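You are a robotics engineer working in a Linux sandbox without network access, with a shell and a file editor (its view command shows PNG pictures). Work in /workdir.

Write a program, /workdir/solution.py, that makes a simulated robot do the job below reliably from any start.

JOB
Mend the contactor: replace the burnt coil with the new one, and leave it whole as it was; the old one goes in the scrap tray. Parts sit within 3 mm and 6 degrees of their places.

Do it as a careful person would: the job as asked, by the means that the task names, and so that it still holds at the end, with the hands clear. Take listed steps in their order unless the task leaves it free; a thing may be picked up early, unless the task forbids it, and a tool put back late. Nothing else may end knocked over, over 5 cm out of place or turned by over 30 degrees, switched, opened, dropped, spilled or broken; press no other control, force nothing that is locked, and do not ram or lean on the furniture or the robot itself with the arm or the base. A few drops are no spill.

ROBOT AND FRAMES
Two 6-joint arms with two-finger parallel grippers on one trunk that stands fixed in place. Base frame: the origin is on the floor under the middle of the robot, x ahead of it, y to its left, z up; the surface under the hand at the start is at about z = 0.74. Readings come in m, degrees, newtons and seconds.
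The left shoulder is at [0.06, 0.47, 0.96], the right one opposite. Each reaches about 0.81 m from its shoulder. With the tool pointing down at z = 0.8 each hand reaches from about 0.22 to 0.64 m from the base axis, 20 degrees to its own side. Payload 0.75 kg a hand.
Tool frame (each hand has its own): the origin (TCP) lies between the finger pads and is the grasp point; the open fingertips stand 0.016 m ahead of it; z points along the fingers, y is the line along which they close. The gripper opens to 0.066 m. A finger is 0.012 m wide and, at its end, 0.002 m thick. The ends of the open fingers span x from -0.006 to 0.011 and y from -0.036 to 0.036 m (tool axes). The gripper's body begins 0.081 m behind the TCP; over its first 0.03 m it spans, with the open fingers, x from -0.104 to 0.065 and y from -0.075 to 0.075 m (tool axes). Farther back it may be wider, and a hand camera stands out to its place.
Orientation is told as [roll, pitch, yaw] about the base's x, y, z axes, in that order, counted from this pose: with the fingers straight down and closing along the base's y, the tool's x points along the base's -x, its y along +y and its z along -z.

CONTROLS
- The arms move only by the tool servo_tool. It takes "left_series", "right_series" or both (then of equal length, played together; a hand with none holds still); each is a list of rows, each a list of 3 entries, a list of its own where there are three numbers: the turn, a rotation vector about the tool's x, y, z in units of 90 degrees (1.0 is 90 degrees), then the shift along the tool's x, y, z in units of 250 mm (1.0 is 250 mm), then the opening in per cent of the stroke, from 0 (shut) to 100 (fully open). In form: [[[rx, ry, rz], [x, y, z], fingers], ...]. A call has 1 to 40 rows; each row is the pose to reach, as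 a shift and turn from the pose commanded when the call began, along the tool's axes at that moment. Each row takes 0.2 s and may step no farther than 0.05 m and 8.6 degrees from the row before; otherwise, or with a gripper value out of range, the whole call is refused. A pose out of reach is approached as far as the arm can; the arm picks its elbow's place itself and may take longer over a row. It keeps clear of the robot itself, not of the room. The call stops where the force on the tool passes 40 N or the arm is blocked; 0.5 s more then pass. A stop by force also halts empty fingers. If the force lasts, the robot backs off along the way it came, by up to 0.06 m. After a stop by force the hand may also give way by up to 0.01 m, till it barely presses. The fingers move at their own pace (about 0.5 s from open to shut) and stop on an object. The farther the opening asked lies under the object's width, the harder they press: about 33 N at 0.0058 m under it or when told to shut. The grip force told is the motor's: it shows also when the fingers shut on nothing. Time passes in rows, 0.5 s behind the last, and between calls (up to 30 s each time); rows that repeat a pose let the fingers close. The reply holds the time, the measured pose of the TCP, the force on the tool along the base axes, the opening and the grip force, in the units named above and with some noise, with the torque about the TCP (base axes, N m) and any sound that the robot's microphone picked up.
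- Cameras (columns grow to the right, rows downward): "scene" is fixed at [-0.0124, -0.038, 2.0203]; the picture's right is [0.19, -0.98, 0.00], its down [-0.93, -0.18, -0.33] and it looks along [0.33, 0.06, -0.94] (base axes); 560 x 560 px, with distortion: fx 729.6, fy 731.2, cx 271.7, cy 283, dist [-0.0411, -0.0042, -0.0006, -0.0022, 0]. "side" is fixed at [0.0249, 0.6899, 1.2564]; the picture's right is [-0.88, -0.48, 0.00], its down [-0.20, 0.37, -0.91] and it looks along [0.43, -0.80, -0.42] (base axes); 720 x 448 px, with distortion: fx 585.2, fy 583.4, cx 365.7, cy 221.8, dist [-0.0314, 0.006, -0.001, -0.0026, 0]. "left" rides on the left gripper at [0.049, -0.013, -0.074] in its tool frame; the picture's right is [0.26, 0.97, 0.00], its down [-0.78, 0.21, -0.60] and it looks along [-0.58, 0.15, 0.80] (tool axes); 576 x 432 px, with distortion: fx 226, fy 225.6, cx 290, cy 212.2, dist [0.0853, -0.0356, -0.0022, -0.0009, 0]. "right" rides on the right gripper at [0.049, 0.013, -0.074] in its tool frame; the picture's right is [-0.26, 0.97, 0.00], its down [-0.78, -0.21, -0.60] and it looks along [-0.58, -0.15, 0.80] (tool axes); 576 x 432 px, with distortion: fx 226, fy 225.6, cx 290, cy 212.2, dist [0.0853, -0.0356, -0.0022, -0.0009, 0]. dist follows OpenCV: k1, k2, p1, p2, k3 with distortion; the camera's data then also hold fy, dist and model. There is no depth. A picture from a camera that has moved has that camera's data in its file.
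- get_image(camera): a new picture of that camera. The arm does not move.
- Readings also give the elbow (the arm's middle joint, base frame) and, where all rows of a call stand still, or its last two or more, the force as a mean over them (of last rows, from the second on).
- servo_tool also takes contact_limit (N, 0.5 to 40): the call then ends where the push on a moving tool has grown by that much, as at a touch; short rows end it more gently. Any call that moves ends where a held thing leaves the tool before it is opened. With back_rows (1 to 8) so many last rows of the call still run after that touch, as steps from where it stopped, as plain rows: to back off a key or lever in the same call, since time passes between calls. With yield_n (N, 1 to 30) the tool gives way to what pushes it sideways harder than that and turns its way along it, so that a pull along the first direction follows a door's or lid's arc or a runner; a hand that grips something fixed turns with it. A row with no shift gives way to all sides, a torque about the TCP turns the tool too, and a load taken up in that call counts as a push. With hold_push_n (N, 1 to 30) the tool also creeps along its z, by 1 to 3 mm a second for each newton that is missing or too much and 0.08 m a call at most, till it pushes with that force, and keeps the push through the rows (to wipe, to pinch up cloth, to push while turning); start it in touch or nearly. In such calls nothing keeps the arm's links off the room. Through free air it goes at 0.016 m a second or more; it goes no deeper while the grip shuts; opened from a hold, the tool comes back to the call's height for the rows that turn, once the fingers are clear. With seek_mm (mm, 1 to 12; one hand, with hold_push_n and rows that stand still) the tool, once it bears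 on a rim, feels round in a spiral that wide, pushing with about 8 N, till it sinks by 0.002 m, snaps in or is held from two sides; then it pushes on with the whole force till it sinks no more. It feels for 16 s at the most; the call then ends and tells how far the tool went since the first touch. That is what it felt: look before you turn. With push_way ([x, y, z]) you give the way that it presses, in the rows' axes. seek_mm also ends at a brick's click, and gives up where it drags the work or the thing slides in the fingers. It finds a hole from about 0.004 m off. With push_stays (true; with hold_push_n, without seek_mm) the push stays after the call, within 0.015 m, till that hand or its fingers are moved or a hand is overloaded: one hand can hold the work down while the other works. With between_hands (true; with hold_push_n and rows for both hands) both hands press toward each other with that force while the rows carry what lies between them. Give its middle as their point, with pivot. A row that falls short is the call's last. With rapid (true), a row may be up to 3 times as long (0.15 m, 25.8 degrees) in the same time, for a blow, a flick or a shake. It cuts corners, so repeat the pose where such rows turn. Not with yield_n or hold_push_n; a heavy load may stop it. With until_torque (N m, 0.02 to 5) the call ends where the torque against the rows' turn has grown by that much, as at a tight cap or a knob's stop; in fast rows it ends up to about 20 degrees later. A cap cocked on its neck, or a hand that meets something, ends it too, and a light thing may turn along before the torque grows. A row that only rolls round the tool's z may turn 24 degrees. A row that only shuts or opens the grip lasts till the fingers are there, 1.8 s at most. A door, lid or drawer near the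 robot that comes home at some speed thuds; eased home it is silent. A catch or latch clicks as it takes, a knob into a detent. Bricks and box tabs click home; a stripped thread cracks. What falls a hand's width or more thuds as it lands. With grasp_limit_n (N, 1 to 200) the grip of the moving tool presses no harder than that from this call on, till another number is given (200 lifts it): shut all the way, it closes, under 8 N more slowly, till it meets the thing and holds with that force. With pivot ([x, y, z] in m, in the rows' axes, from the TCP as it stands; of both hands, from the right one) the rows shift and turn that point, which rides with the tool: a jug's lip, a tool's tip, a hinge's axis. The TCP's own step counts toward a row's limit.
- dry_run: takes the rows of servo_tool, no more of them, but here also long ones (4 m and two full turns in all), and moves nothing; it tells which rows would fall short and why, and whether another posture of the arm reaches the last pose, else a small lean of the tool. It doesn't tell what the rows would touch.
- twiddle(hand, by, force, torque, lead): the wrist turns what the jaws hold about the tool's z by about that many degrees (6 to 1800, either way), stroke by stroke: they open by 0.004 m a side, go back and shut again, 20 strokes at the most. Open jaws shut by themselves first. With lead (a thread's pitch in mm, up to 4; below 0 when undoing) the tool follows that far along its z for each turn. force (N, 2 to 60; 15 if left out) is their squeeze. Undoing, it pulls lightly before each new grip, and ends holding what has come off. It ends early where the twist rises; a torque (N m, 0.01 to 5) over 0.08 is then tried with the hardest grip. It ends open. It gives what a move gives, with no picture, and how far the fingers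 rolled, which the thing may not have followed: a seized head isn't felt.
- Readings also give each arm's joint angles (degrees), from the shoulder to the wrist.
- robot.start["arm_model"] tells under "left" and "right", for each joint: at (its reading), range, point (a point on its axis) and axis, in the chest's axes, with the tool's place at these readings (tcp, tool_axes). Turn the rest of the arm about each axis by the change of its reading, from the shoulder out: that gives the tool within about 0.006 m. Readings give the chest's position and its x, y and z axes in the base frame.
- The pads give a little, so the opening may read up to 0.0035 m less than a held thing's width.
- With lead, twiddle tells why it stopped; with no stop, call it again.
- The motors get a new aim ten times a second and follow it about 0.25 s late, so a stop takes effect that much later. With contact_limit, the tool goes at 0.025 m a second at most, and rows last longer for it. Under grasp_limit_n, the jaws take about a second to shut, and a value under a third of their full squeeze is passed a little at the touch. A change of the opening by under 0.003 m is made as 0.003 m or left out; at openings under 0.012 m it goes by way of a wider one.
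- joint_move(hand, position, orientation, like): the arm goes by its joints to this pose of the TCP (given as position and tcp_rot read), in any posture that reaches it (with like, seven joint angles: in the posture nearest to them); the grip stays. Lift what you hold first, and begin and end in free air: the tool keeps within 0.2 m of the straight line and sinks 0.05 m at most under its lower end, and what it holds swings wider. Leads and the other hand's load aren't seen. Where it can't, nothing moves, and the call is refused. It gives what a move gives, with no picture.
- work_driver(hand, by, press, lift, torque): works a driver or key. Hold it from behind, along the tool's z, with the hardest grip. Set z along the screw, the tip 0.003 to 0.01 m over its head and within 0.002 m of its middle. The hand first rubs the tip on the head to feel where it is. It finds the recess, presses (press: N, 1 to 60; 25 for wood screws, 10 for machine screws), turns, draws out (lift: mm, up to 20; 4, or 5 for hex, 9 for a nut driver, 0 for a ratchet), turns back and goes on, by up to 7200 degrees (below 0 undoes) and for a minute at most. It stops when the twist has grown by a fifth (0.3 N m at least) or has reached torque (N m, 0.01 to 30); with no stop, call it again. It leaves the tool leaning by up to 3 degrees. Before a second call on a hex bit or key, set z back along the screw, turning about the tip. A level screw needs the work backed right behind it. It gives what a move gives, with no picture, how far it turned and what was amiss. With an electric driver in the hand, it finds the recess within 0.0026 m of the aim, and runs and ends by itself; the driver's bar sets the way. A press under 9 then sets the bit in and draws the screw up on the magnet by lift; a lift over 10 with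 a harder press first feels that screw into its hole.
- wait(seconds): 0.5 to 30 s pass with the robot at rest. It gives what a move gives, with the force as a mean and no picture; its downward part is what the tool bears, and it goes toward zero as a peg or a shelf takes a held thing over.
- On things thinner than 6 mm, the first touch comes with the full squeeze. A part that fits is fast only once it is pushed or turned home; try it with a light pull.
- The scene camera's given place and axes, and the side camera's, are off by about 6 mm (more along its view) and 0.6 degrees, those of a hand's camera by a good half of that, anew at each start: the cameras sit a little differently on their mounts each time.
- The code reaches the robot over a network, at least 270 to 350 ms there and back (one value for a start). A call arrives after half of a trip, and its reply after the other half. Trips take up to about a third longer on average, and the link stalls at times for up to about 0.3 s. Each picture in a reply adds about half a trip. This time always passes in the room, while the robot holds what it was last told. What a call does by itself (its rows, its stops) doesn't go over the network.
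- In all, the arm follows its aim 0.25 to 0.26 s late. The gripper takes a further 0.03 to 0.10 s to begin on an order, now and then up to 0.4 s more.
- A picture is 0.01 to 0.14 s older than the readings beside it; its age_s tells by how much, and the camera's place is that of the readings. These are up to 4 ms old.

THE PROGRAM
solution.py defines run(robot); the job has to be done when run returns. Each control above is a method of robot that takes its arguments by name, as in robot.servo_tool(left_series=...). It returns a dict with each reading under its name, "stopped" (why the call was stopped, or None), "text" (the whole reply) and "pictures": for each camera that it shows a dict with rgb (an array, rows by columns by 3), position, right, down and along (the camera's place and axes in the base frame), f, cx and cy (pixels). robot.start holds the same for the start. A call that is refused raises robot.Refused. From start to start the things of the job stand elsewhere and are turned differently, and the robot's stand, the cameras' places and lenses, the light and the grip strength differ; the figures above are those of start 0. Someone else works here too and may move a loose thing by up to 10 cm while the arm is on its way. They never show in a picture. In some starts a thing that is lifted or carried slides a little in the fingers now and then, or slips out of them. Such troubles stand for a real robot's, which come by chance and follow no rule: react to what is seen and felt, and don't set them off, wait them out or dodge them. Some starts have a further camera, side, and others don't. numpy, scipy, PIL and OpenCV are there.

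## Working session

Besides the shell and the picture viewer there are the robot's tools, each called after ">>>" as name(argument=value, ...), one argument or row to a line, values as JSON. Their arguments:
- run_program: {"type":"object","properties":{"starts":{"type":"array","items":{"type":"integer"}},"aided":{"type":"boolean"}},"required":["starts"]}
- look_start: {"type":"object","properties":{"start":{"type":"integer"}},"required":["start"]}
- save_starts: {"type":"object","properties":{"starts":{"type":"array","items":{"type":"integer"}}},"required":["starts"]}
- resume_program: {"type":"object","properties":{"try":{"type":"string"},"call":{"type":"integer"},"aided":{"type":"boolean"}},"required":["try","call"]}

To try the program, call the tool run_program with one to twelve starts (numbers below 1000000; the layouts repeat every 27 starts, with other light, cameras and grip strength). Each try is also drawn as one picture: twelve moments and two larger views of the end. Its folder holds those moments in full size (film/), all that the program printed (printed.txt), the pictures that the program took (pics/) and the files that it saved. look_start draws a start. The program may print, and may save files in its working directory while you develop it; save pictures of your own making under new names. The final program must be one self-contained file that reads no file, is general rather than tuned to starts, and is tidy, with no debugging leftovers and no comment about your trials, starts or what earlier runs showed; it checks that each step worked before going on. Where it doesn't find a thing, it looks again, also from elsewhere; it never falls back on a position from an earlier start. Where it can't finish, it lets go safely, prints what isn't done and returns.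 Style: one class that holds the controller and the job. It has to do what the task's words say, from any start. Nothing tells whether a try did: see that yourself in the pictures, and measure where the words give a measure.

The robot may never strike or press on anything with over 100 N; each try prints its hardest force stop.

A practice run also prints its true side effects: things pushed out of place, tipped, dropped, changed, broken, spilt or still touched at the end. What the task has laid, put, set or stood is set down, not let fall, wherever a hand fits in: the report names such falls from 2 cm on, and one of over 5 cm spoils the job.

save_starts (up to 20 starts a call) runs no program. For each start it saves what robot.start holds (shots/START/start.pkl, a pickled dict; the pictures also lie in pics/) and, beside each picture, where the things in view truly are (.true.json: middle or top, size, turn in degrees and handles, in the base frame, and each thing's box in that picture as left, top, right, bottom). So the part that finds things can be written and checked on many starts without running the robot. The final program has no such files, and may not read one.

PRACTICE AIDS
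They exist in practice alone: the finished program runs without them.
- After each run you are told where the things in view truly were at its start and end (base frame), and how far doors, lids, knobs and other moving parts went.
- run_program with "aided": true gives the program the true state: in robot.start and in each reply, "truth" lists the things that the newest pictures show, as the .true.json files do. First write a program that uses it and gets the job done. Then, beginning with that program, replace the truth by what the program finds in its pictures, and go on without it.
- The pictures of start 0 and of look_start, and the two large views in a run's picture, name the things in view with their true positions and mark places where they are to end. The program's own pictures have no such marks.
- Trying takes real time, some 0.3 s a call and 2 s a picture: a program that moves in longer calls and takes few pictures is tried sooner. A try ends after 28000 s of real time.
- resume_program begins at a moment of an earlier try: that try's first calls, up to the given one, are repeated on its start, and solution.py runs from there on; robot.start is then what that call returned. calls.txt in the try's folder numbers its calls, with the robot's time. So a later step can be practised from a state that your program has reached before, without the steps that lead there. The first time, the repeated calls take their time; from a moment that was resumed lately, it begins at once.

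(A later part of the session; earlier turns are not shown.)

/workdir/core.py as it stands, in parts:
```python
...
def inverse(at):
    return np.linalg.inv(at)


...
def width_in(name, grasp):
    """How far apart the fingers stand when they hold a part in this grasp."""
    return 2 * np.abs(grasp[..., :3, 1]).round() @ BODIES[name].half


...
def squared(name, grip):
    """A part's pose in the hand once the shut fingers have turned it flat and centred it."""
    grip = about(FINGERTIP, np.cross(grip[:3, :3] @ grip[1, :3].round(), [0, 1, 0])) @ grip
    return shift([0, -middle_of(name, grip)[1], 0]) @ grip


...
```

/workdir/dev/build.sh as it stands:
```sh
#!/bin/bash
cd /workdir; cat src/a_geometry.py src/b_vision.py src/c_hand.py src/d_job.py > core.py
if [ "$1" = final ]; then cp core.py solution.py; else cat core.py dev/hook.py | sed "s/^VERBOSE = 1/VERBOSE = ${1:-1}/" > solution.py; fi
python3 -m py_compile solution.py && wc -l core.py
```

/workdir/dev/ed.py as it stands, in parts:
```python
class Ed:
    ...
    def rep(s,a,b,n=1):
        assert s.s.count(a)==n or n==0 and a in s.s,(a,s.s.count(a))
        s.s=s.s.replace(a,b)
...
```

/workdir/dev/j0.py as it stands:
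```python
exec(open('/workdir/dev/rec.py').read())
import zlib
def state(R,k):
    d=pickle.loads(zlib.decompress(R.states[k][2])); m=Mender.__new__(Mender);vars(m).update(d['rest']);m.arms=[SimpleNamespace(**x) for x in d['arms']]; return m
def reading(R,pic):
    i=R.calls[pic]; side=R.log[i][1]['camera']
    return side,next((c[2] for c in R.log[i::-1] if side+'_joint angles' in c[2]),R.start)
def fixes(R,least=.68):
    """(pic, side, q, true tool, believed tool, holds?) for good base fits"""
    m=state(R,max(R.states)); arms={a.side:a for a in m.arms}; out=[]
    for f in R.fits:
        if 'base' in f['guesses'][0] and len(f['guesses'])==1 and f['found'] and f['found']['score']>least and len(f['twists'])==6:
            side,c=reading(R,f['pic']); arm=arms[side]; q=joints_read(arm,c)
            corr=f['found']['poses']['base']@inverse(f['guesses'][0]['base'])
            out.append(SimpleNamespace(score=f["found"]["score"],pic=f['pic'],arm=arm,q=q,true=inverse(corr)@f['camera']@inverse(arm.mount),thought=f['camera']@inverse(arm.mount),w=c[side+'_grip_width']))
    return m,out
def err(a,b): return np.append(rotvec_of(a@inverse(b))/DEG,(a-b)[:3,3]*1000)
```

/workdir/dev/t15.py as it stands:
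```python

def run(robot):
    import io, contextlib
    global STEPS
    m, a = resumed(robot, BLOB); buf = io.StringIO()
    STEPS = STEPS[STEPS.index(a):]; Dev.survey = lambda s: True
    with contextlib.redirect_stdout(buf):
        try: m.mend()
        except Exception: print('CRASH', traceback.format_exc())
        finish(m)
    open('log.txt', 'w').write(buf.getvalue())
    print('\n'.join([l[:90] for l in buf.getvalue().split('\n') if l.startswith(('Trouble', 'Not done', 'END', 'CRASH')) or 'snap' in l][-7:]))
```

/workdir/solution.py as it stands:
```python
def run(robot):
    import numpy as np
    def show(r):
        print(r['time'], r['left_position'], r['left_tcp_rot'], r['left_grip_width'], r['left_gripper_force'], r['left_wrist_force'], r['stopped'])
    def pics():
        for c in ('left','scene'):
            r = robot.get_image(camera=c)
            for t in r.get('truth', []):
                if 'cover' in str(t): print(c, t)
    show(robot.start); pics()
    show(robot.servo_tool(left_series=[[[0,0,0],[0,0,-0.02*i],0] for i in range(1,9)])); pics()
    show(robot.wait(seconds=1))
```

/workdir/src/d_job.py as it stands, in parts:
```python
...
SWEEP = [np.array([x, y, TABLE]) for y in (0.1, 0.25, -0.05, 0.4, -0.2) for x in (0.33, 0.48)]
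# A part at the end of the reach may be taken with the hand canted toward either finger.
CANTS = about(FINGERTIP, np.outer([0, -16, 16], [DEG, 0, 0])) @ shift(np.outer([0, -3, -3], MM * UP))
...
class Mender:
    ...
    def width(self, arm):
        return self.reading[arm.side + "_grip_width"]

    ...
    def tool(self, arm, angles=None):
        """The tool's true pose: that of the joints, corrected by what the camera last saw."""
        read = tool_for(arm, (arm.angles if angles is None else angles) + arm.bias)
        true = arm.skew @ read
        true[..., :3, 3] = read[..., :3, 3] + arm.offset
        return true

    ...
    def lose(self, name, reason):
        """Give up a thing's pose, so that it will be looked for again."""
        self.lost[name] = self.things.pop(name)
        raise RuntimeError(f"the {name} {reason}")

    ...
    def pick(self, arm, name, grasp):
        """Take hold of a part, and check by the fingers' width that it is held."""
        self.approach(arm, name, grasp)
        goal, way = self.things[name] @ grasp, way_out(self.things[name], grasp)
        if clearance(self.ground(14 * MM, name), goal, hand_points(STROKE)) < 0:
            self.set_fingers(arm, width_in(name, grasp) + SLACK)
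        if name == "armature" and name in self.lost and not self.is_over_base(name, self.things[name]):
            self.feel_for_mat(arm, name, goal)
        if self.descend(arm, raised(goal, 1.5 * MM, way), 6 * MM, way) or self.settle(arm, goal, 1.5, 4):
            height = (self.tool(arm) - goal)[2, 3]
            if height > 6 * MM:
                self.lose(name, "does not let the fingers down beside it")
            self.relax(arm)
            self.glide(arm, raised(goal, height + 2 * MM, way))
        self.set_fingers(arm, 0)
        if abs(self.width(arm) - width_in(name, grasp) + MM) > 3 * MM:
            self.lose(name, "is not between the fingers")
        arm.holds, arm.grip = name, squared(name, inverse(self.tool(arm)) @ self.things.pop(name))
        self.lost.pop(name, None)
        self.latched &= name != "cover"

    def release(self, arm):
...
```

>>> resume_program(
  try="053_start211",
  call=234,
  aided=true,
)

```text
start 211: the program ran to its end; ended at 399 s after 6 calls; force stops 0; side effects: ct cover is still touched; picture: runs/054_start211/film.png
truly, at the start (base frame, m): new coil middle [0.557, -0.105, 0.755], turned -175.0 degrees; arc cover middle [0.4, 0.045, 0.809], turned -90.0 degrees; burnt coil middle [0.4, 0.045, 0.767], turned -90.0 degrees; scrap tray top [0.374, -0.089, 0.744], turned -89.0 degrees; scrap tray middle [0.374, -0.089, 0.755], turned -89.0 degrees; blue plug middle [0.325, -0.371, 0.746], turned -90.0 degrees; brown plug middle [0.285, -0.371, 0.746], turned -90.0 degrees; black plug middle [0.365, -0.383, 0.746], turned -90.0 degrees; green plug middle [0.245, -0.383, 0.746], turned -90.0 degrees; grey plug middle [0.205, -0.395, 0.746], turned -90.0 degrees
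truly, at the end (base frame, m): new coil middle [0.401, 0.046, 0.767], turned -90.0 degrees; iron armature middle [0.4, 0.044, 0.794], turned -90.0 degrees; contact carrier middle [0.401, 0.043, 0.803], turned -90.0 degrees; arc cover middle [0.24, 0.221, 0.783], turned -89.0 degrees; burnt coil middle [0.375, -0.086, 0.759], turned -89.0 degrees; scrap tray top [0.374, -0.089, 0.744], turned -89.0 degrees; black plug middle [0.365, -0.383, 0.746], turned -90.0 degrees; blue plug middle [0.325, -0.371, 0.746], turned -90.0 degrees; brown plug middle [0.285, -0.371, 0.746], turned -90.0 degrees; green plug middle [0.245, -0.383, 0.746], turned -90.0 degrees; grey plug middle [0.205, -0.395, 0.746], turned -90.0 degrees; scrap tray middle [0.374, -0.089, 0.755], turned -89.0 degrees; wiring chart middle [0.699, -0.47, 0.873], turned -90.0 degrees
392.6 [0.2414, 0.1984, 0.7685] [12.6, -7.4, 88.0] 0.0592 28.5 [-2.6, 4.1, 7.2] None
left {'name': 'arc cover', 'centre': [0.238, 0.221, 0.757], 'size': [0.1, 0.056, 0.033], 'yaw': -89.0, 'tilt': 0, 'foot_top_z': [0.74, 0.773]}
scene {'name': 'arc cover', 'centre': [0.238, 0.221, 0.757], 'size': [0.1, 0.056, 0.033], 'yaw': -89.0, 'tilt': 0, 'foot_top_z': [0.74, 0.773]}
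395.9 [0.2439, 0.1988, 0.7938] [14.0, -8.8, 87.6] 0.0592 29.6 [-1.0, 1.0, -10.6] None
left {'name': 'arc cover', 'centre': [0.239, 0.222, 0.783], 'size': [0.1, 0.056, 0.033], 'yaw': -89.0, 'tilt': 2, 'foot_top_z': [0.764, 0.801]}
scene {'name': 'arc cover', 'centre': [0.24, 0.222, 0.783], 'size': [0.1, 0.056, 0.033], 'yaw': -89.0, 'tilt': 2, 'foot_top_z': [0.764, 0.801]}
398.7 [0.2445, 0.1985, 0.7946] [13.9, -8.7, 87.7] 0.0592 29.6 [-0.7, -0.8, -8.9] None
```

```bash
cd /workdir; ls runs/054_start211/pics; python3 - <<'EOF'
import cv2,glob,numpy as np
fs=sorted(glob.glob('/workdir/runs/054_start211/pics/*left.png'))
ims=[cv2.resize(cv2.imread(f),None,fx=1.5,fy=1.5,interpolation=cv2.INTER_CUBIC) for f in fs[-2:]]
cv2.imwrite('/workdir/pics/m.png',np.hstack(ims)); print(fs)
EOF
```

```text
272_left.json
272_left.png
273_scene.json
273_scene.png
275_left.json
275_left.png
276_scene.json
276_scene.png
['/workdir/runs/054_start211/pics/272_left.png', '/workdir/runs/054_start211/pics/275_left.png']
```

View /workdir/pics/m.png

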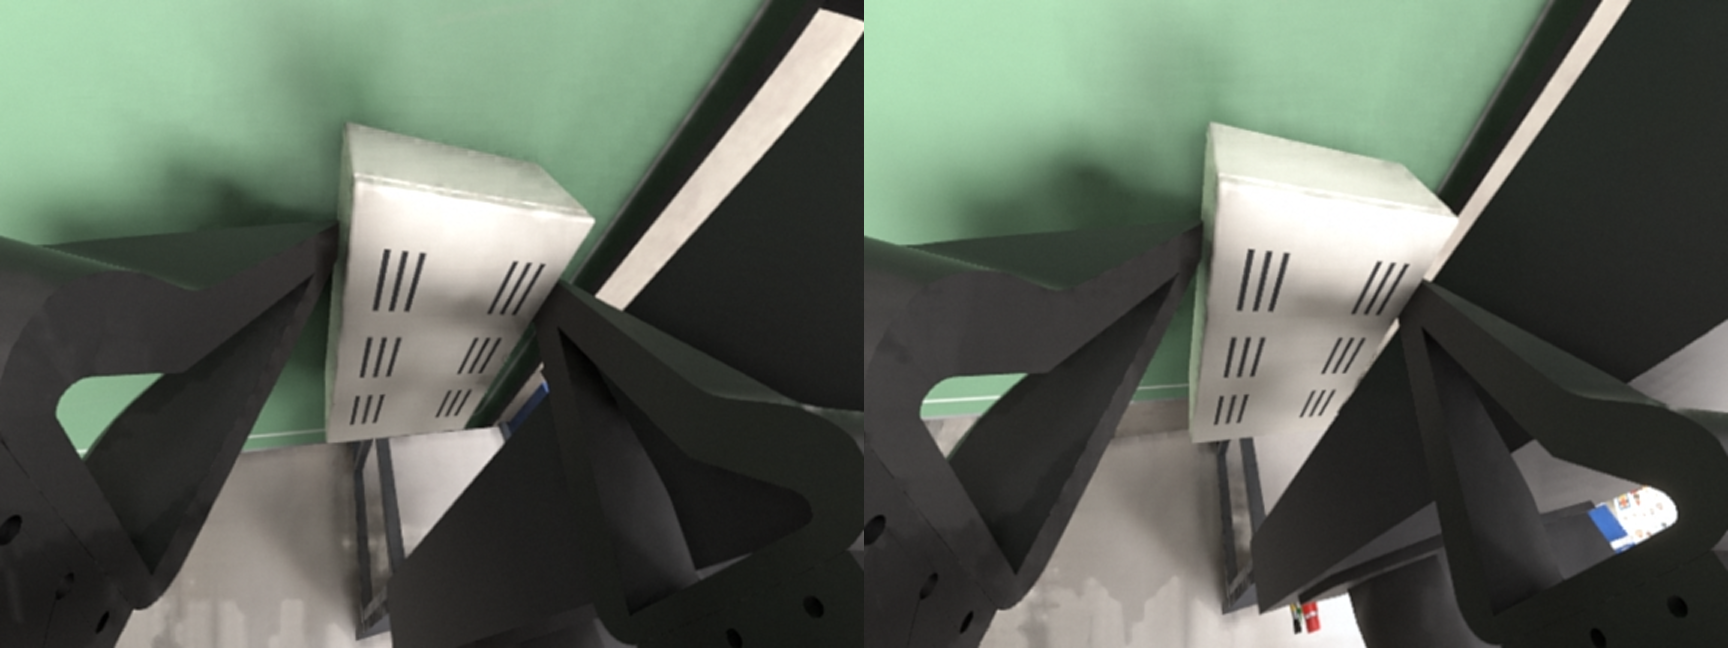

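```bash
cd /workdir; cp -r src src_v053; python3 - <<'EOF'
exec(open('/workdir/dev/ed.py').read())
with Ed('src/d_job.py') as e:
    e.rep('''        if abs(self.width(arm) - width_in(name, grasp) + MM) > 3 * MM:
            self.lose(name, "is not between the fingers")
        arm.holds, arm.grip = name, squared(name, inverse(self.tool(arm)) @ self.things.pop(name))
        self.lost.pop(name, None)
        self.latched &= name != "cover"
''','''        excess, canted = self.width(arm) - width_in(name, grasp) + MM, np.abs(grasp[:3, 1]).max() < 0.99
        if not -3 * MM < excess < (7 if canted else 3) * MM:
            self.lose(name, "is not between the fingers")
        arm.holds, arm.grip = name, inverse(self.tool(arm)) @ self.things.pop(name)
        self.lost.pop(name, None)
        self.latched &= name != "cover"
        if canted and excess > 2 * MM:
            raise RuntimeError(f"the {name} is wedged askew in the fingers")
        arm.grip = squared(name, arm.grip)
''',1)
    e.rep("# A part at the end of the reach may be taken with the hand canted toward either finger.","# A part that is hard to get at may be taken with the hand canted toward either finger.",1)
EOF
python3 dev/resume.py 053_start211 222 dev/t15.py 2
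```

```text
1574 core.pyTraceback (most recent call last):
  File "/workdir/dev/resume.py", line 6, in <module>
    call=int(sys.argv[2]); blob=d[call][2]; S=pickle.loads(zlib.decompress(blob))
                                ~^^^^^^
KeyError: 222
```

>>> resume_program(
  try="053_start211",
  call=222,
)

```text
start 211: the program ran to its end; ended at 452 s after 74 calls; force stops 0; side effects: none; picture: runs/055_start211/film.png
truly, at the start (base frame, m): new coil middle [0.557, -0.105, 0.755], turned -175.0 degrees; arc cover middle [0.4, 0.045, 0.809], turned -90.0 degrees; burnt coil middle [0.4, 0.045, 0.767], turned -90.0 degrees; scrap tray top [0.374, -0.089, 0.744], turned -89.0 degrees; scrap tray middle [0.374, -0.089, 0.755], turned -89.0 degrees; blue plug middle [0.325, -0.371, 0.746], turned -90.0 degrees; brown plug middle [0.285, -0.371, 0.746], turned -90.0 degrees; black plug middle [0.365, -0.383, 0.746], turned -90.0 degrees; green plug middle [0.245, -0.383, 0.746], turned -90.0 degrees; grey plug middle [0.205, -0.395, 0.746], turned -90.0 degrees
truly, at the end (base frame, m): new coil middle [0.401, 0.046, 0.767], turned -90.0 degrees; iron armature middle [0.4, 0.044, 0.794], turned -90.0 degrees; contact carrier middle [0.401, 0.043, 0.803], turned -90.0 degrees; arc cover middle [0.236, 0.221, 0.757], turned -90.0 degrees; burnt coil middle [0.375, -0.086, 0.759], turned -89.0 degrees; scrap tray top [0.374, -0.089, 0.744], turned -89.0 degrees; black plug middle [0.365, -0.383, 0.746], turned -90.0 degrees; blue plug middle [0.325, -0.371, 0.746], turned -90.0 degrees; brown plug middle [0.285, -0.371, 0.746], turned -90.0 degrees; green plug middle [0.245, -0.383, 0.746], turned -90.0 degrees; grey plug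 middle [0.205, -0.395, 0.746], turned -90.0 degrees; wiring chart middle [0.699, -0.47, 0.873], turned -90.0 degrees; scrap tray middle [0.374, -0.089, 0.755], turned -89.0 degrees
Trouble: 'right'.
CRASH Traceback (most recent call last):
Trouble: 'right'.
CRASH Traceback (most recent call last):
Trouble: 'right'.
Not done: cover to aside, carrier to aside, armature to aside, burnt coil to tray, new coi
END t 452.1 calls 74 pics 0 cpu 3
```

```bash
cd /workdir; python3 dev/resume.py 053_start211 | cut -c1-900; grep -n "canted" src/d_job.py
```

```text
{3: ('advance', 'cover'), 28: ('advance', 'carrier'), 53: ('advance', 'armature'), 63: ('recover', ()), 67: ('advance', 'armature'), 92: ('advance', 'burnt coil'), 117: ('advance', 'new coil'), 128: ('insert', 'new coil'), 149: ('advance', 'armature'), 162: ('insert', 'armature'), 179: ('advance', 'carrier'), 188: ('insert', 'carrier'), 212: ('advance', 'cover'), 214: ('recover', ()), 218: ('advance', 'cover'), 234: ('recover', ()), 238: ('advance', 'cover'), 254: ('recover', ()), 258: ('advance', 'cover'), 274: ('recover', ()), 278: ('advance', 'cover'), 295: ('recover', ()), 299: ('advance', 'cover'), 317: ('recover', ()), 321: ('advance', 'cover'), 339: ('recover', ()), 343: ('advance', 'cover'), 359: ('recover', ()), 363: ('advance', 'cover'), 384: ('recover', ()), 388: ('advance', 'cover'), 403: ('recover', ()), 407: ('advance', 'cover'), 423: ('recover', ()), 427: ('advance', 'cove
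12:# A part that is hard to get at may be taken with the hand canted toward either finger.
683:        excess, canted = self.width(arm) - width_in(name, grasp) + MM, np.abs(grasp[:3, 1]).max() < 0.99
684:        if not -3 * MM < excess < (7 if canted else 3) * MM:
689:        if canted and excess > 2 * MM:
```

```bash
cd /workdir; python3 dev/resume.py 053_start211 218 dev/t15.py 2 && tail -12 solution.py | cut -c1-100
```

```text
1574 core.py

def run(robot):
    import io, contextlib
    global STEPS
    m, a = resumed(robot, BLOB); buf = io.StringIO()
    STEPS = STEPS[STEPS.index(a):]; Dev.survey = lambda s: True
    with contextlib.redirect_stdout(buf):
        try: m.mend()
        except Exception: print('CRASH', traceback.format_exc())
        finish(m)
    open('log.txt', 'w').write(buf.getvalue())
    print('\n'.join([l[:90] for l in buf.getvalue().split('\n') if l.startswith(('Trouble', 'Not don
```

>>> resume_program(
  try="053_start211",
  call=218,
)

```text
start 211: the program ran to its end; ended at 519 s after 92 calls; force stops 0; side effects: none; picture: runs/056_start211/film.png
truly, at the start (base frame, m): new coil middle [0.557, -0.105, 0.755], turned -175.0 degrees; arc cover middle [0.4, 0.045, 0.809], turned -90.0 degrees; burnt coil middle [0.4, 0.045, 0.767], turned -90.0 degrees; scrap tray top [0.374, -0.089, 0.744], turned -89.0 degrees; scrap tray middle [0.374, -0.089, 0.755], turned -89.0 degrees; blue plug middle [0.325, -0.371, 0.746], turned -90.0 degrees; brown plug middle [0.285, -0.371, 0.746], turned -90.0 degrees; black plug middle [0.365, -0.383, 0.746], turned -90.0 degrees; green plug middle [0.245, -0.383, 0.746], turned -90.0 degrees; grey plug middle [0.205, -0.395, 0.746], turned -90.0 degrees
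truly, at the end (base frame, m): new coil middle [0.401, 0.046, 0.767], turned -90.0 degrees; arc cover middle [0.4, 0.045, 0.809], turned -90.0 degrees; burnt coil middle [0.375, -0.086, 0.759], turned -89.0 degrees; scrap tray top [0.374, -0.089, 0.744], turned -89.0 degrees; black plug middle [0.365, -0.383, 0.746], turned -90.0 degrees; blue plug middle [0.325, -0.371, 0.746], turned -90.0 degrees; brown plug middle [0.285, -0.371, 0.746], turned -90.0 degrees; green plug middle [0.245, -0.383, 0.746], turned -90.0 degrees; grey plug middle [0.205, -0.395, 0.746], turned -90.0 degrees; wiring chart middle [0.699, -0.47, 0.873], turned -90.0 degrees; scrap tray middle [0.374, -0.089, 0.755], turned -89.0 degrees
Trouble: the cover is wedged askew in the fingers.
  t=510 call 88 HEARD snap STOP None F=[-4.1, 3.1, 19.7] w=0.0
END t 518.6 calls 92 pics 18 cpu 32
```

```bash
cd /workdir; grep -v '^     mv\|^   fit\|mount' runs/056_start211/log.txt | cut -c1-200; dev/build.sh 2
```

```text
  t=356 p0 SEARCH cover 0.47/251 [239.57 218.71] up=[0. 0. 1.]; 0.26/252 [239.01 249.71] up=[0. 0. 1.]; 0.23/224 [ 674.71 -114.21] up=[0. 0. 1.];
  t=362 p1 SEARCH cover 0.86/688 [237.18 222.96] up=[0. 0. 1.]; 0.86/688 [237.23 223.07] up=[0. 0. 1.]; 0.85/687 [237.28 223.04] up=[0. 0. 1.];
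t=362 call 4 p2 PLAN cover->seat left via=aside up=[0. 0. 1.]>[0. 0. 1.] from [243.23 201.77 772.33] lean 5 span 0.371 roll -135 to [359.05 211.1  772.33] lean 5 span 0.362 roll 155
  t=391 descend touch=False e=[ 0.28 -0.51  0.11] F=[0.6, -1.3, 5.2]
  t=392 grip 59.3 F=[-3.7, 7.1, 5.5] skew=[-0.84  0.56 -0.06] off=[6.09 0.64 5.54] bias=[ 1.73  0.07  0.43 -3.71  0.64  1.34]
Trouble: the cover is wedged askew in the fingers.
  t=395 p4 grip moved [-0.93 -1.46 -0.73] [-0.55  0.31 -0.43]
  t=405 p5 grip moved [ 0.29 -0.03  0.74] [-1.54  0.12 -0.29]
  t=411 descend touch=True e=[ 0.27 -0.46 28.33] F=[-4.2, 1.5, 10.4]
t=418 call 31 p7 PLAN cover->seat left via=aside up=[ 0. -0.  1.]>[0. 0. 1.] from [536.   161.93 770.03] lean 15 span 0.529 roll 52 to [512.12 241.   770.03] lean 15 span 0.512 roll 107
  t=431 descend touch=False e=[ 0.86 -0.09  0.37] F=[-0.8, 1.5, 4.7]
  t=434 grip 55.1 F=[-9.8, 5.9, 5.9] skew=[ 0.12 -0.31  0.06] off=[ 6.75 -1.11  6.23] bias=[ 1.73  0.07  0.43 -3.71  0.64  1.34]
  t=443 descend touch=True e=[ 0.73 -0.77 25.64] F=[-3.0, 1.4, 12.8]
t=449 call 54 p11 PLAN cover->seat left via=seat up=[ 0. -0.  1.]>[0. 0. 1.] from [491.11 200.19 770.15] lean 5 span 0.510 roll -99 to [405.86  65.78 822.15] lean 5 span 0.522 roll 41
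  t=467 descend touch=False e=[ 0.55 -0.07  0.03] F=[-2.1, 1.0, 5.3]
  t=469 grip 55.1 F=[-6.3, 2.2, 4.7] skew=[-0.31  0.36 -0.06] off=[6.09 0.64 6.13] bias=[ 1.73  0.07  0.43 -3.71  0.64  1.34]
  t=490 p16 entered [-0.43  1.17  3.39] [ 0.08  0.02 -0.07]
  t=492 descend touch=True e=[ 0.32  0.35 10.12] F=[-7.2, 10.9, 15.6]
  t=492 sunk True [0.32 0.35 2.11] [ 0.01 -0.02 -0.04]
  t=497 SEATED? cover [ 0.05 -0.52  0.67] [ 0.   -0.01  0.07]
  t=501 grip 0.0 F=[-1.2, 1.8, -7.7] skew=[-0.22 -0.16  0.11] off=[6.56 0.32 8.36] bias=[ 1.71  0.07  0.41 -3.77  0.58  1.34]
  t=510 call 88 HEARD snap STOP None F=[-4.1, 3.1, 19.7] w=0.0
END t 518.6 calls 92 pics 18 cpu 32
1574 core.py
```

>>> run_program(
  starts=[222,223,224,225,226,227,228,229,230,231,232,233],
)

```text
start 222: the program ran to its end; ended at 422 s after 252 calls; force stops 0; side effects: none; picture: runs/057_start222/film.png
truly, at the start (base frame, m): new coil middle [0.476, 0.073, 0.755], turned 66.0 degrees; arc cover middle [0.35, 0.045, 0.809], turned -90.0 degrees; burnt coil middle [0.35, 0.045, 0.767], turned -90.0 degrees; scrap tray top [0.355, -0.17, 0.744], turned -90.0 degrees; scrap tray middle [0.355, -0.17, 0.755], turned -90.0 degrees; leaflet middle [0.63, -0.017, 0.873], turned -92.0 degrees; blue plug middle [0.275, -0.371, 0.746], turned -90.0 degrees; black plug middle [0.315, -0.383, 0.746], turned -90.0 degrees; brown plug middle [0.235, -0.371, 0.746], turned -90.0 degrees; green plug middle [0.195, -0.383, 0.746], turned -90.0 degrees
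truly, at the end (base frame, m): new coil middle [0.35, 0.045, 0.767], turned -90.0 degrees; arc cover middle [0.35, 0.045, 0.809], turned -90.0 degrees; burnt coil middle [0.355, -0.17, 0.759], turned -105.0 degrees; scrap tray top [0.355, -0.169, 0.744], turned -90.0 degrees; black plug middle [0.315, -0.383, 0.746], turned -90.0 degrees; blue plug middle [0.275, -0.371, 0.746], turned -90.0 degrees; brown plug middle [0.235, -0.371, 0.746], turned -90.0 degrees; green plug middle [0.195, -0.383, 0.746], turned -90.0 degrees; grey plug middle [0.155, -0.395, 0.746], turned -90.0 degrees; wiring chart middle [0.649, -0.47, 0.873], turned -90.0 degrees; scrap tray middle [0.355, -0.169, 0.755], turned -90.0 degrees
Trouble: the new coil left the fingers.
  t=413 call 248 HEARD snap STOP None F=[4.0, -7.4, 23.0] w=0.0
END t 421.8 calls 252 pics 47 cpu 70

start 223: the program ran to its end; ended at 354 s after 228 calls; force stops 0; side effects: none; picture: runs/057_start223/film.png
truly, at the start (base frame, m): new coil middle [0.491, 0.188, 0.755], turned 89.0 degrees; arc cover middle [0.4, 0.145, 0.809], turned -90.0 degrees; burnt coil middle [0.4, 0.145, 0.767], turned -90.0 degrees; scrap tray top [0.405, -0.07, 0.744], turned -90.0 degrees; scrap tray middle [0.405, -0.07, 0.755], turned -90.0 degrees; blue plug middle [0.325, -0.271, 0.746], turned -90.0 degrees; brown plug middle [0.285, -0.271, 0.746], turned -90.0 degrees; black plug middle [0.365, -0.283, 0.746], turned -90.0 degrees; leaflet middle [0.676, 0.122, 0.873], turned -103.0 degrees; green plug middle [0.245, -0.283, 0.746], turned -90.0 degrees; grey plug middle [0.205, -0.295, 0.746], turned -90.0 degrees
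truly, at the end (base frame, m): new coil middle [0.401, 0.144, 0.767], turned -90.0 degrees; arc cover middle [0.4, 0.145, 0.809], turned -90.0 degrees; burnt coil middle [0.404, -0.07, 0.759], turned -45.0 degrees; scrap tray top [0.405, -0.07, 0.744], turned -90.0 degrees; black plug middle [0.365, -0.283, 0.746], turned -90.0 degrees; blue plug middle [0.325, -0.271, 0.746], turned -90.0 degrees; brown plug middle [0.285, -0.271, 0.746], turned -90.0 degrees; green plug middle [0.245, -0.283, 0.746], turned -90.0 degrees; grey plug middle [0.205, -0.295, 0.746], turned -90.0 degrees; wiring chart middle [0.699, -0.37, 0.873], turned -90.0 degrees
  t=345 call 224 HEARD snap STOP None F=[3.6, -1.7, 22.2] w=0.0
END t 353.5 calls 228 pics 41 cpu 51

start 224: the program ran to its end; ended at 489 s after 282 calls; force stops 0; side effects: none; picture: runs/057_start224/film.png
truly, at the start (base frame, m): new coil middle [0.314, -0.069, 0.755], turned 100.0 degrees; arc cover middle [0.4, 0.045, 0.809], turned -90.0 degrees; burnt coil middle [0.4, 0.045, 0.767], turned -90.0 degrees; scrap tray top [0.405, -0.17, 0.744], turned -90.0 degrees; scrap tray middle [0.405, -0.17, 0.755], turned -90.0 degrees; leaflet middle [0.717, 0.089, 0.873], turned -89.0 degrees; brown plug middle [0.285, -0.371, 0.746], turned -90.0 degrees; blue plug middle [0.325, -0.371, 0.746], turned -90.0 degrees; green plug middle [0.245, -0.383, 0.746], turned -90.0 degrees
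truly, at the end (base frame, m): new coil middle [0.4, 0.046, 0.767], turned -90.0 degrees; arc cover middle [0.4, 0.045, 0.809], turned -90.0 degrees; burnt coil middle [0.404, -0.167, 0.759], turned 180.0 degrees; scrap tray top [0.406, -0.169, 0.744], turned -90.0 degrees; black plug middle [0.365, -0.383, 0.746], turned -90.0 degrees; blue plug middle [0.325, -0.371, 0.746], turned -90.0 degrees; brown plug middle [0.285, -0.371, 0.746], turned -90.0 degrees; green plug middle [0.245, -0.383, 0.746], turned -90.0 degrees; grey plug middle [0.205, -0.395, 0.746], turned -90.0 degrees; scrap tray middle [0.406, -0.169, 0.755], turned -90.0 degrees; wiring chart middle [0.699, -0.47, 0.873], turned -90.0 degrees
Trouble: the burnt coil left the fingers.
  t=479 call 278 HEARD snap STOP None F=[4.3, -4.1, 25.6] w=0.0
END t 488.6 calls 282 pics 50 cpu 74

start 225: the program ran to its end; ended at 402 s after 261 calls; force stops 0; side effects: none; picture: runs/057_start225/film.png
truly, at the start (base frame, m): new coil middle [0.291, -0.033, 0.755], turned -134.0 degrees; arc cover middle [0.45, 0.095, 0.809], turned -90.0 degrees; burnt coil middle [0.45, 0.095, 0.767], turned -90.0 degrees; scrap tray top [0.319, -0.144, 0.744], turned -1.0 degrees; scrap tray middle [0.319, -0.144, 0.755], turned -1.0 degrees; blue plug middle [0.375, -0.321, 0.746], turned -90.0 degrees; brown plug middle [0.335, -0.321, 0.746], turned -90.0 degrees; black plug middle [0.415, -0.333, 0.746], turned -90.0 degrees; green plug middle [0.295, -0.333, 0.746], turned -90.0 degrees; grey plug middle [0.255, -0.345, 0.746], turned -90.0 degrees; leaflet middle [0.643, 0.019, 0.873], turned -90.0 degrees
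truly, at the end (base frame, m): new coil middle [0.45, 0.095, 0.767], turned -90.0 degrees; arc cover middle [0.45, 0.095, 0.809], turned -90.0 degrees; burnt coil middle [0.32, -0.141, 0.759], turned -17.0 degrees; scrap tray top [0.32, -0.143, 0.744], turned -1.0 degrees; green plug middle [0.295, -0.333, 0.746], turned -90.0 degrees; brown plug middle [0.335, -0.321, 0.746], turned -90.0 degrees; grey plug middle [0.255, -0.345, 0.746], turned -90.0 degrees; blue plug middle [0.375, -0.321, 0.746], turned -90.0 degrees; black plug middle [0.415, -0.333, 0.746], turned -90.0 degrees; scrap tray middle [0.32, -0.143, 0.755], turned -1.0 degrees; wiring chart middle [0.749, -0.42, 0.873], turned -90.0 degrees
  t=394 call 257 HEARD snap STOP None F=[4.3, -4.3, 25.1] w=0.0
END t 402.2 calls 261 pics 46 cpu 57

start 226: the program ran to its end; ended at 373 s after 237 calls; force stops 0; side effects: none; picture: runs/057_start226/film.png
truly, at the start (base frame, m): new coil middle [0.329, 0.025, 0.755], turned 70.0 degrees; arc cover middle [0.5, 0.145, 0.809], turned -90.0 degrees; burnt coil middle [0.5, 0.145, 0.767], turned -90.0 degrees; scrap tray top [0.487, 0.009, 0.744], turned -84.0 degrees; scrap tray middle [0.487, 0.009, 0.755], turned -84.0 degrees; brown plug middle [0.385, -0.271, 0.746], turned -90.0 degrees; green plug middle [0.345, -0.283, 0.746], turned -90.0 degrees; blue plug middle [0.425, -0.271, 0.746], turned -90.0 degrees; grey plug middle [0.305, -0.295, 0.746], turned -90.0 degrees; black plug middle [0.465, -0.283, 0.746], turned -90.0 degrees
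truly, at the end (base frame, m): new coil middle [0.5, 0.145, 0.767], turned -90.0 degrees; arc cover middle [0.5, 0.145, 0.809], turned -90.0 degrees; burnt coil middle [0.491, 0.006, 0.759], turned -39.0 degrees; scrap tray top [0.487, 0.009, 0.744], turned -84.0 degrees; grey plug middle [0.305, -0.295, 0.746], turned -90.0 degrees; green plug middle [0.345, -0.283, 0.746], turned -90.0 degrees; brown plug middle [0.385, -0.271, 0.746], turned -90.0 degrees; blue plug middle [0.425, -0.271, 0.746], turned -90.0 degrees; black plug middle [0.465, -0.283, 0.746], turned -90.0 degrees
  t=364 call 233 HEARD snap STOP None F=[0.4, 1.1, 27.5] w=0.0
END t 373.1 calls 237 pics 43 cpu 58

start 227: the program ran to its end; ended at 524 s after 298 calls; force stops 0; side effects: none; picture: runs/057_start227/film.png
truly, at the start (base frame, m): new coil middle [0.322, -0.048, 0.755], turned 125.0 degrees; arc cover middle [0.5, 0.095, 0.809], turned -90.0 degrees; burnt coil middle [0.5, 0.095, 0.767], turned -90.0 degrees; scrap tray top [0.493, -0.067, 0.744], turned -106.0 degrees; scrap tray middle [0.493, -0.067, 0.755], turned -106.0 degrees; brown plug middle [0.385, -0.321, 0.746], turned -90.0 degrees; green plug middle [0.345, -0.333, 0.746], turned -90.0 degrees; blue plug middle [0.425, -0.321, 0.746], turned -90.0 degrees; grey plug middle [0.305, -0.345, 0.746], turned -90.0 degrees; black plug middle [0.465, -0.333, 0.746], turned -90.0 degrees
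truly, at the end (base frame, m): new coil middle [0.5, 0.095, 0.767], turned -90.0 degrees; arc cover middle [0.5, 0.095, 0.809], turned -90.0 degrees; burnt coil middle [0.493, -0.068, 0.759], turned -14.0 degrees; scrap tray top [0.493, -0.067, 0.744], turned -106.0 degrees; grey plug middle [0.305, -0.345, 0.746], turned -90.0 degrees; green plug middle [0.345, -0.333, 0.746], turned -90.0 degrees; brown plug middle [0.385, -0.321, 0.746], turned -90.0 degrees; blue plug middle [0.425, -0.321, 0.746], turned -90.0 degrees; black plug middle [0.465, -0.333, 0.746], turned -90.0 degrees
Trouble: the burnt coil is not where it was expected.
  t=514 call 294 HEARD snap STOP None F=[-5.9, 7.2, 21.2] w=0.0
END t 523.8 calls 298 pics 55 cpu 86

start 228: the program ran to its end; ended at 346 s after 224 calls; force stops 0; side effects: none; picture: runs/057_start228/film.png
truly, at the start (base frame, m): new coil middle [0.332, -0.021, 0.755], turned 150.0 degrees; arc cover middle [0.45, 0.195, 0.809], turned -90.0 degrees; burnt coil middle [0.45, 0.195, 0.767], turned -90.0 degrees; scrap tray top [0.325, 0.156, 0.744], turned 11.0 degrees; scrap tray middle [0.325, 0.156, 0.755], turned 11.0 degrees; brown plug middle [0.335, -0.221, 0.746], turned -90.0 degrees; blue plug middle [0.375, -0.221, 0.746], turned -90.0 degrees; green plug middle [0.295, -0.233, 0.746], turned -90.0 degrees; black plug middle [0.415, -0.233, 0.746], turned -90.0 degrees; grey plug middle [0.255, -0.245, 0.746], turned -90.0 degrees; leaflet middle [0.632, 0.168, 0.873], turned -85.0 degrees
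truly, at the end (base frame, m): new coil middle [0.451, 0.195, 0.767], turned -90.0 degrees; arc cover middle [0.45, 0.195, 0.809], turned -90.0 degrees; burnt coil middle [0.323, 0.158, 0.759], turned -49.0 degrees; scrap tray top [0.325, 0.156, 0.744], turned 11.0 degrees; grey plug middle [0.255, -0.245, 0.746], turned -90.0 degrees; green plug middle [0.295, -0.233, 0.746], turned -90.0 degrees; brown plug middle [0.335, -0.221, 0.746], turned -90.0 degrees; black plug middle [0.415, -0.233, 0.746], turned -90.0 degrees; blue plug middle [0.375, -0.221, 0.746], turned -90.0 degrees; scrap tray middle [0.325, 0.156, 0.755], turned 11.0 degrees; leaflet middle [0.632, 0.168, 0.873], turned -85.0 degrees
  t=336 call 220 HEARD snap STOP None F=[0.7, -2.3, 23.0] w=0.0
END t 345.8 calls 224 pics 43 cpu 52

start 229: the program ran to its end; ended at 424 s after 264 calls; force stops 0; side effects: none; picture: runs/057_start229/film.png
truly, at the start (base frame, m): new coil middle [0.414, 0.008, 0.755], turned 75.0 degrees; arc cover middle [0.55, 0.195, 0.809], turned -90.0 degrees; burnt coil middle [0.55, 0.195, 0.767], turned -90.0 degrees; scrap tray top [0.542, 0.047, 0.744], turned 68.0 degrees; scrap tray middle [0.542, 0.047, 0.755], turned 68.0 degrees; brown plug middle [0.435, -0.221, 0.746], turned -90.0 degrees; green plug middle [0.395, -0.233, 0.746], turned -90.0 degrees; grey plug middle [0.355, -0.245, 0.746], turned -90.0 degrees; blue plug middle [0.475, -0.221, 0.746], turned -90.0 degrees; black plug middle [0.515, -0.233, 0.746], turned -90.0 degrees
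truly, at the end (base frame, m): new coil middle [0.55, 0.195, 0.767], turned -91.0 degrees; arc cover middle [0.55, 0.195, 0.809], turned -90.0 degrees; burnt coil middle [0.54, 0.047, 0.759], turned -22.0 degrees; scrap tray top [0.542, 0.047, 0.744], turned 68.0 degrees; grey plug middle [0.355, -0.245, 0.746], turned -90.0 degrees; green plug middle [0.395, -0.233, 0.746], turned -90.0 degrees; brown plug middle [0.435, -0.221, 0.746], turned -90.0 degrees; blue plug middle [0.475, -0.221, 0.746], turned -90.0 degrees; black plug middle [0.515, -0.233, 0.746], turned -90.0 degrees
  t=415 call 260 HEARD snap STOP None F=[3.5, 2.0, 23.0] w=0.0
END t 423.8 calls 264 pics 45 cpu 59

start 230: the program ran to its end; ended at 377 s after 240 calls; force stops 0; side effects: none; picture: runs/057_start230/film.png
truly, at the start (base frame, m): new coil middle [0.324, -0.017, 0.755], turned 28.0 degrees; arc cover middle [0.45, 0.145, 0.809], turned -90.0 degrees; burnt coil middle [0.45, 0.145, 0.767], turned -90.0 degrees; scrap tray top [0.455, -0.07, 0.744], turned -90.0 degrees; scrap tray middle [0.455, -0.07, 0.755], turned -90.0 degrees; brown plug middle [0.335, -0.271, 0.746], turned -90.0 degrees; blue plug middle [0.375, -0.271, 0.746], turned -90.0 degrees; green plug middle [0.295, -0.283, 0.746], turned -90.0 degrees; black plug middle [0.415, -0.283, 0.746], turned -90.0 degrees; grey plug middle [0.255, -0.295, 0.746], turned -90.0 degrees; leaflet middle [0.684, 0.132, 0.873], turned -95.0 degrees
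truly, at the end (base frame, m): new coil middle [0.451, 0.145, 0.767], turned -90.0 degrees; arc cover middle [0.45, 0.145, 0.809], turned -90.0 degrees; burnt coil middle [0.453, -0.07, 0.759], turned -45.0 degrees; scrap tray top [0.455, -0.07, 0.744], turned -90.0 degrees; green plug middle [0.295, -0.283, 0.746], turned -90.0 degrees; grey plug middle [0.255, -0.295, 0.746], turned -90.0 degrees; brown plug middle [0.335, -0.271, 0.746], turned -90.0 degrees; blue plug middle [0.375, -0.271, 0.746], turned -90.0 degrees; black plug middle [0.415, -0.283, 0.746], turned -90.0 degrees
  t=367 call 236 HEARD snap STOP None F=[2.3, -3.2, 22.7] w=0.0
END t 376.5 calls 240 pics 45 cpu 58

start 231: the program ran to its end; ended at 438 s after 262 calls; force stops 0; side effects: none; picture: runs/057_start231/film.png
truly, at the start (base frame, m): new coil middle [0.357, -0.118, 0.755], turned 119.0 degrees; arc cover middle [0.45, 0.045, 0.809], turned -90.0 degrees; burnt coil middle [0.45, 0.045, 0.767], turned -90.0 degrees; scrap tray top [0.331, 0.011, 0.744], turned 87.0 degrees; scrap tray middle [0.331, 0.011, 0.755], turned 87.0 degrees
truly, at the end (base frame, m): new coil middle [0.451, 0.044, 0.767], turned -90.0 degrees; arc cover middle [0.45, 0.045, 0.809], turned -90.0 degrees; burnt coil middle [0.33, 0.007, 0.759], turned -62.0 degrees; scrap tray top [0.331, 0.011, 0.744], turned 87.0 degrees; green plug middle [0.295, -0.383, 0.746], turned -90.0 degrees; brown plug middle [0.335, -0.371, 0.746], turned -90.0 degrees; grey plug middle [0.255, -0.395, 0.746], turned -90.0 degrees; blue plug middle [0.375, -0.371, 0.746], turned -90.0 degrees; black plug middle [0.415, -0.383, 0.746], turned -90.0 degrees; wiring chart middle [0.749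, -0.47, 0.873], turned -90.0 degrees
  t=428 call 258 HEARD snap STOP None F=[-3.1, 6.4, 23.9] w=0.0
END t 438.0 calls 262 pics 46 cpu 59

start 232: the program ran to its end; ended at 1302 s after 443 calls; force stops 0; side effects: none; picture: runs/057_start232/film.png
truly, at the start (base frame, m): new coil middle [0.314, -0.221, 0.755], turned 91.0 degrees; arc cover middle [0.4, 0.045, 0.809], turned -90.0 degrees; burnt coil middle [0.4, 0.045, 0.767], turned -90.0 degrees; scrap tray top [0.373, -0.114, 0.744], turned -84.0 degrees; scrap tray middle [0.373, -0.114, 0.755], turned -84.0 degrees; leaflet middle [0.672, 0.016, 0.873], turned -89.0 degrees; blue plug middle [0.325, -0.371, 0.746], turned -90.0 degrees; brown plug middle [0.285, -0.371, 0.746], turned -90.0 degrees; black plug middle [0.365, -0.383, 0.746], turned -90.0 degrees; green plug middle [0.245, -0.383, 0.746], turned -90.0 degrees; grey plug middle [0.205, -0.395, 0.746], turned -90.0 degrees
truly, at the end (base frame, m): new coil middle [0.4, 0.046, 0.767], turned -90.0 degrees; iron armature middle [0.4, 0.044, 0.794], turned -90.0 degrees; contact carrier middle [0.529, 0.239, 0.75], turned -92.0 degrees; arc cover middle [0.484, 0.235, 0.757], turned -92.0 degrees; burnt coil middle [0.371, -0.113, 0.759], turned -175.0 degrees; scrap tray top [0.373, -0.114, 0.744], turned -84.0 degrees; black plug middle [0.365, -0.383, 0.746], turned -90.0 degrees; blue plug middle [0.325, -0.371, 0.746], turned -90.0 degrees; brown plug middle [0.285, -0.371, 0.746], turned -90.0 degrees; green plug middle [0.245, -0.383, 0.746], turned -90.0 degrees; grey plug middle [0.205, -0.395, 0.746], turned -90.0 degrees; wiring chart middle [0.699, -0.47, 0.873], turned -90.0 degrees; scrap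 tray middle [0.373, -0.114, 0.755], turned -84.0 degrees
Trouble: the carrier does not let the fingers down beside it.
Trouble: the carrier does not let the fingers down beside it.
Trouble: the carrier does not let the fingers down beside it.
Trouble: the carrier does not let the fingers down beside it.
Trouble: the carrier does not let the fingers down beside it.
Not done: carrier to seat, cover to seat
END t 1301.4 calls 443 pics 125 cpu 679

start 233: the program ran to its end; ended at 366 s after 242 calls; force stops 0; side effects: none; picture: runs/057_start233/film.png
truly, at the start (base frame, m): new coil middle [0.333, 0.179, 0.755], turned -134.0 degrees; arc cover middle [0.45, 0.195, 0.809], turned -90.0 degrees; burnt coil middle [0.45, 0.195, 0.767], turned -90.0 degrees; scrap tray top [0.343, -0.031, 0.744], turned 131.0 degrees; scrap tray middle [0.343, -0.031, 0.755], turned 131.0 degrees; brown plug middle [0.335, -0.221, 0.746], turned -90.0 degrees; blue plug middle [0.375, -0.221, 0.746], turned -90.0 degrees; green plug middle [0.295, -0.233, 0.746], turned -90.0 degrees; black plug middle [0.415, -0.233, 0.746], turned -90.0 degrees; grey plug middle [0.255, -0.245, 0.746], turned -90.0 degrees; leaflet middle [0.65, 0.141, 0.873], turned -80.0 degrees
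truly, at the end (base frame, m): new coil middle [0.451, 0.195, 0.767], turned -90.0 degrees; arc cover middle [0.45, 0.195, 0.809], turned -90.0 degrees; burnt coil middle [0.343, -0.03, 0.759], turned -64.0 degrees; scrap tray top [0.343, -0.031, 0.744], turned 131.0 degrees; grey plug middle [0.255, -0.245, 0.746], turned -90.0 degrees; green plug middle [0.295, -0.233, 0.746], turned -90.0 degrees; brown plug middle [0.335, -0.221, 0.746], turned -90.0 degrees; black plug middle [0.415, -0.233, 0.746], turned -90.0 degrees; blue plug middle [0.375, -0.221, 0.746], turned -90.0 degrees
Trouble: the armature is not where it was expected.
  t=356 call 238 HEARD snap STOP None F=[1.1, -1.3, 25.5] w=0.0
END t 366.0 calls 242 pics 46 cpu 56
```

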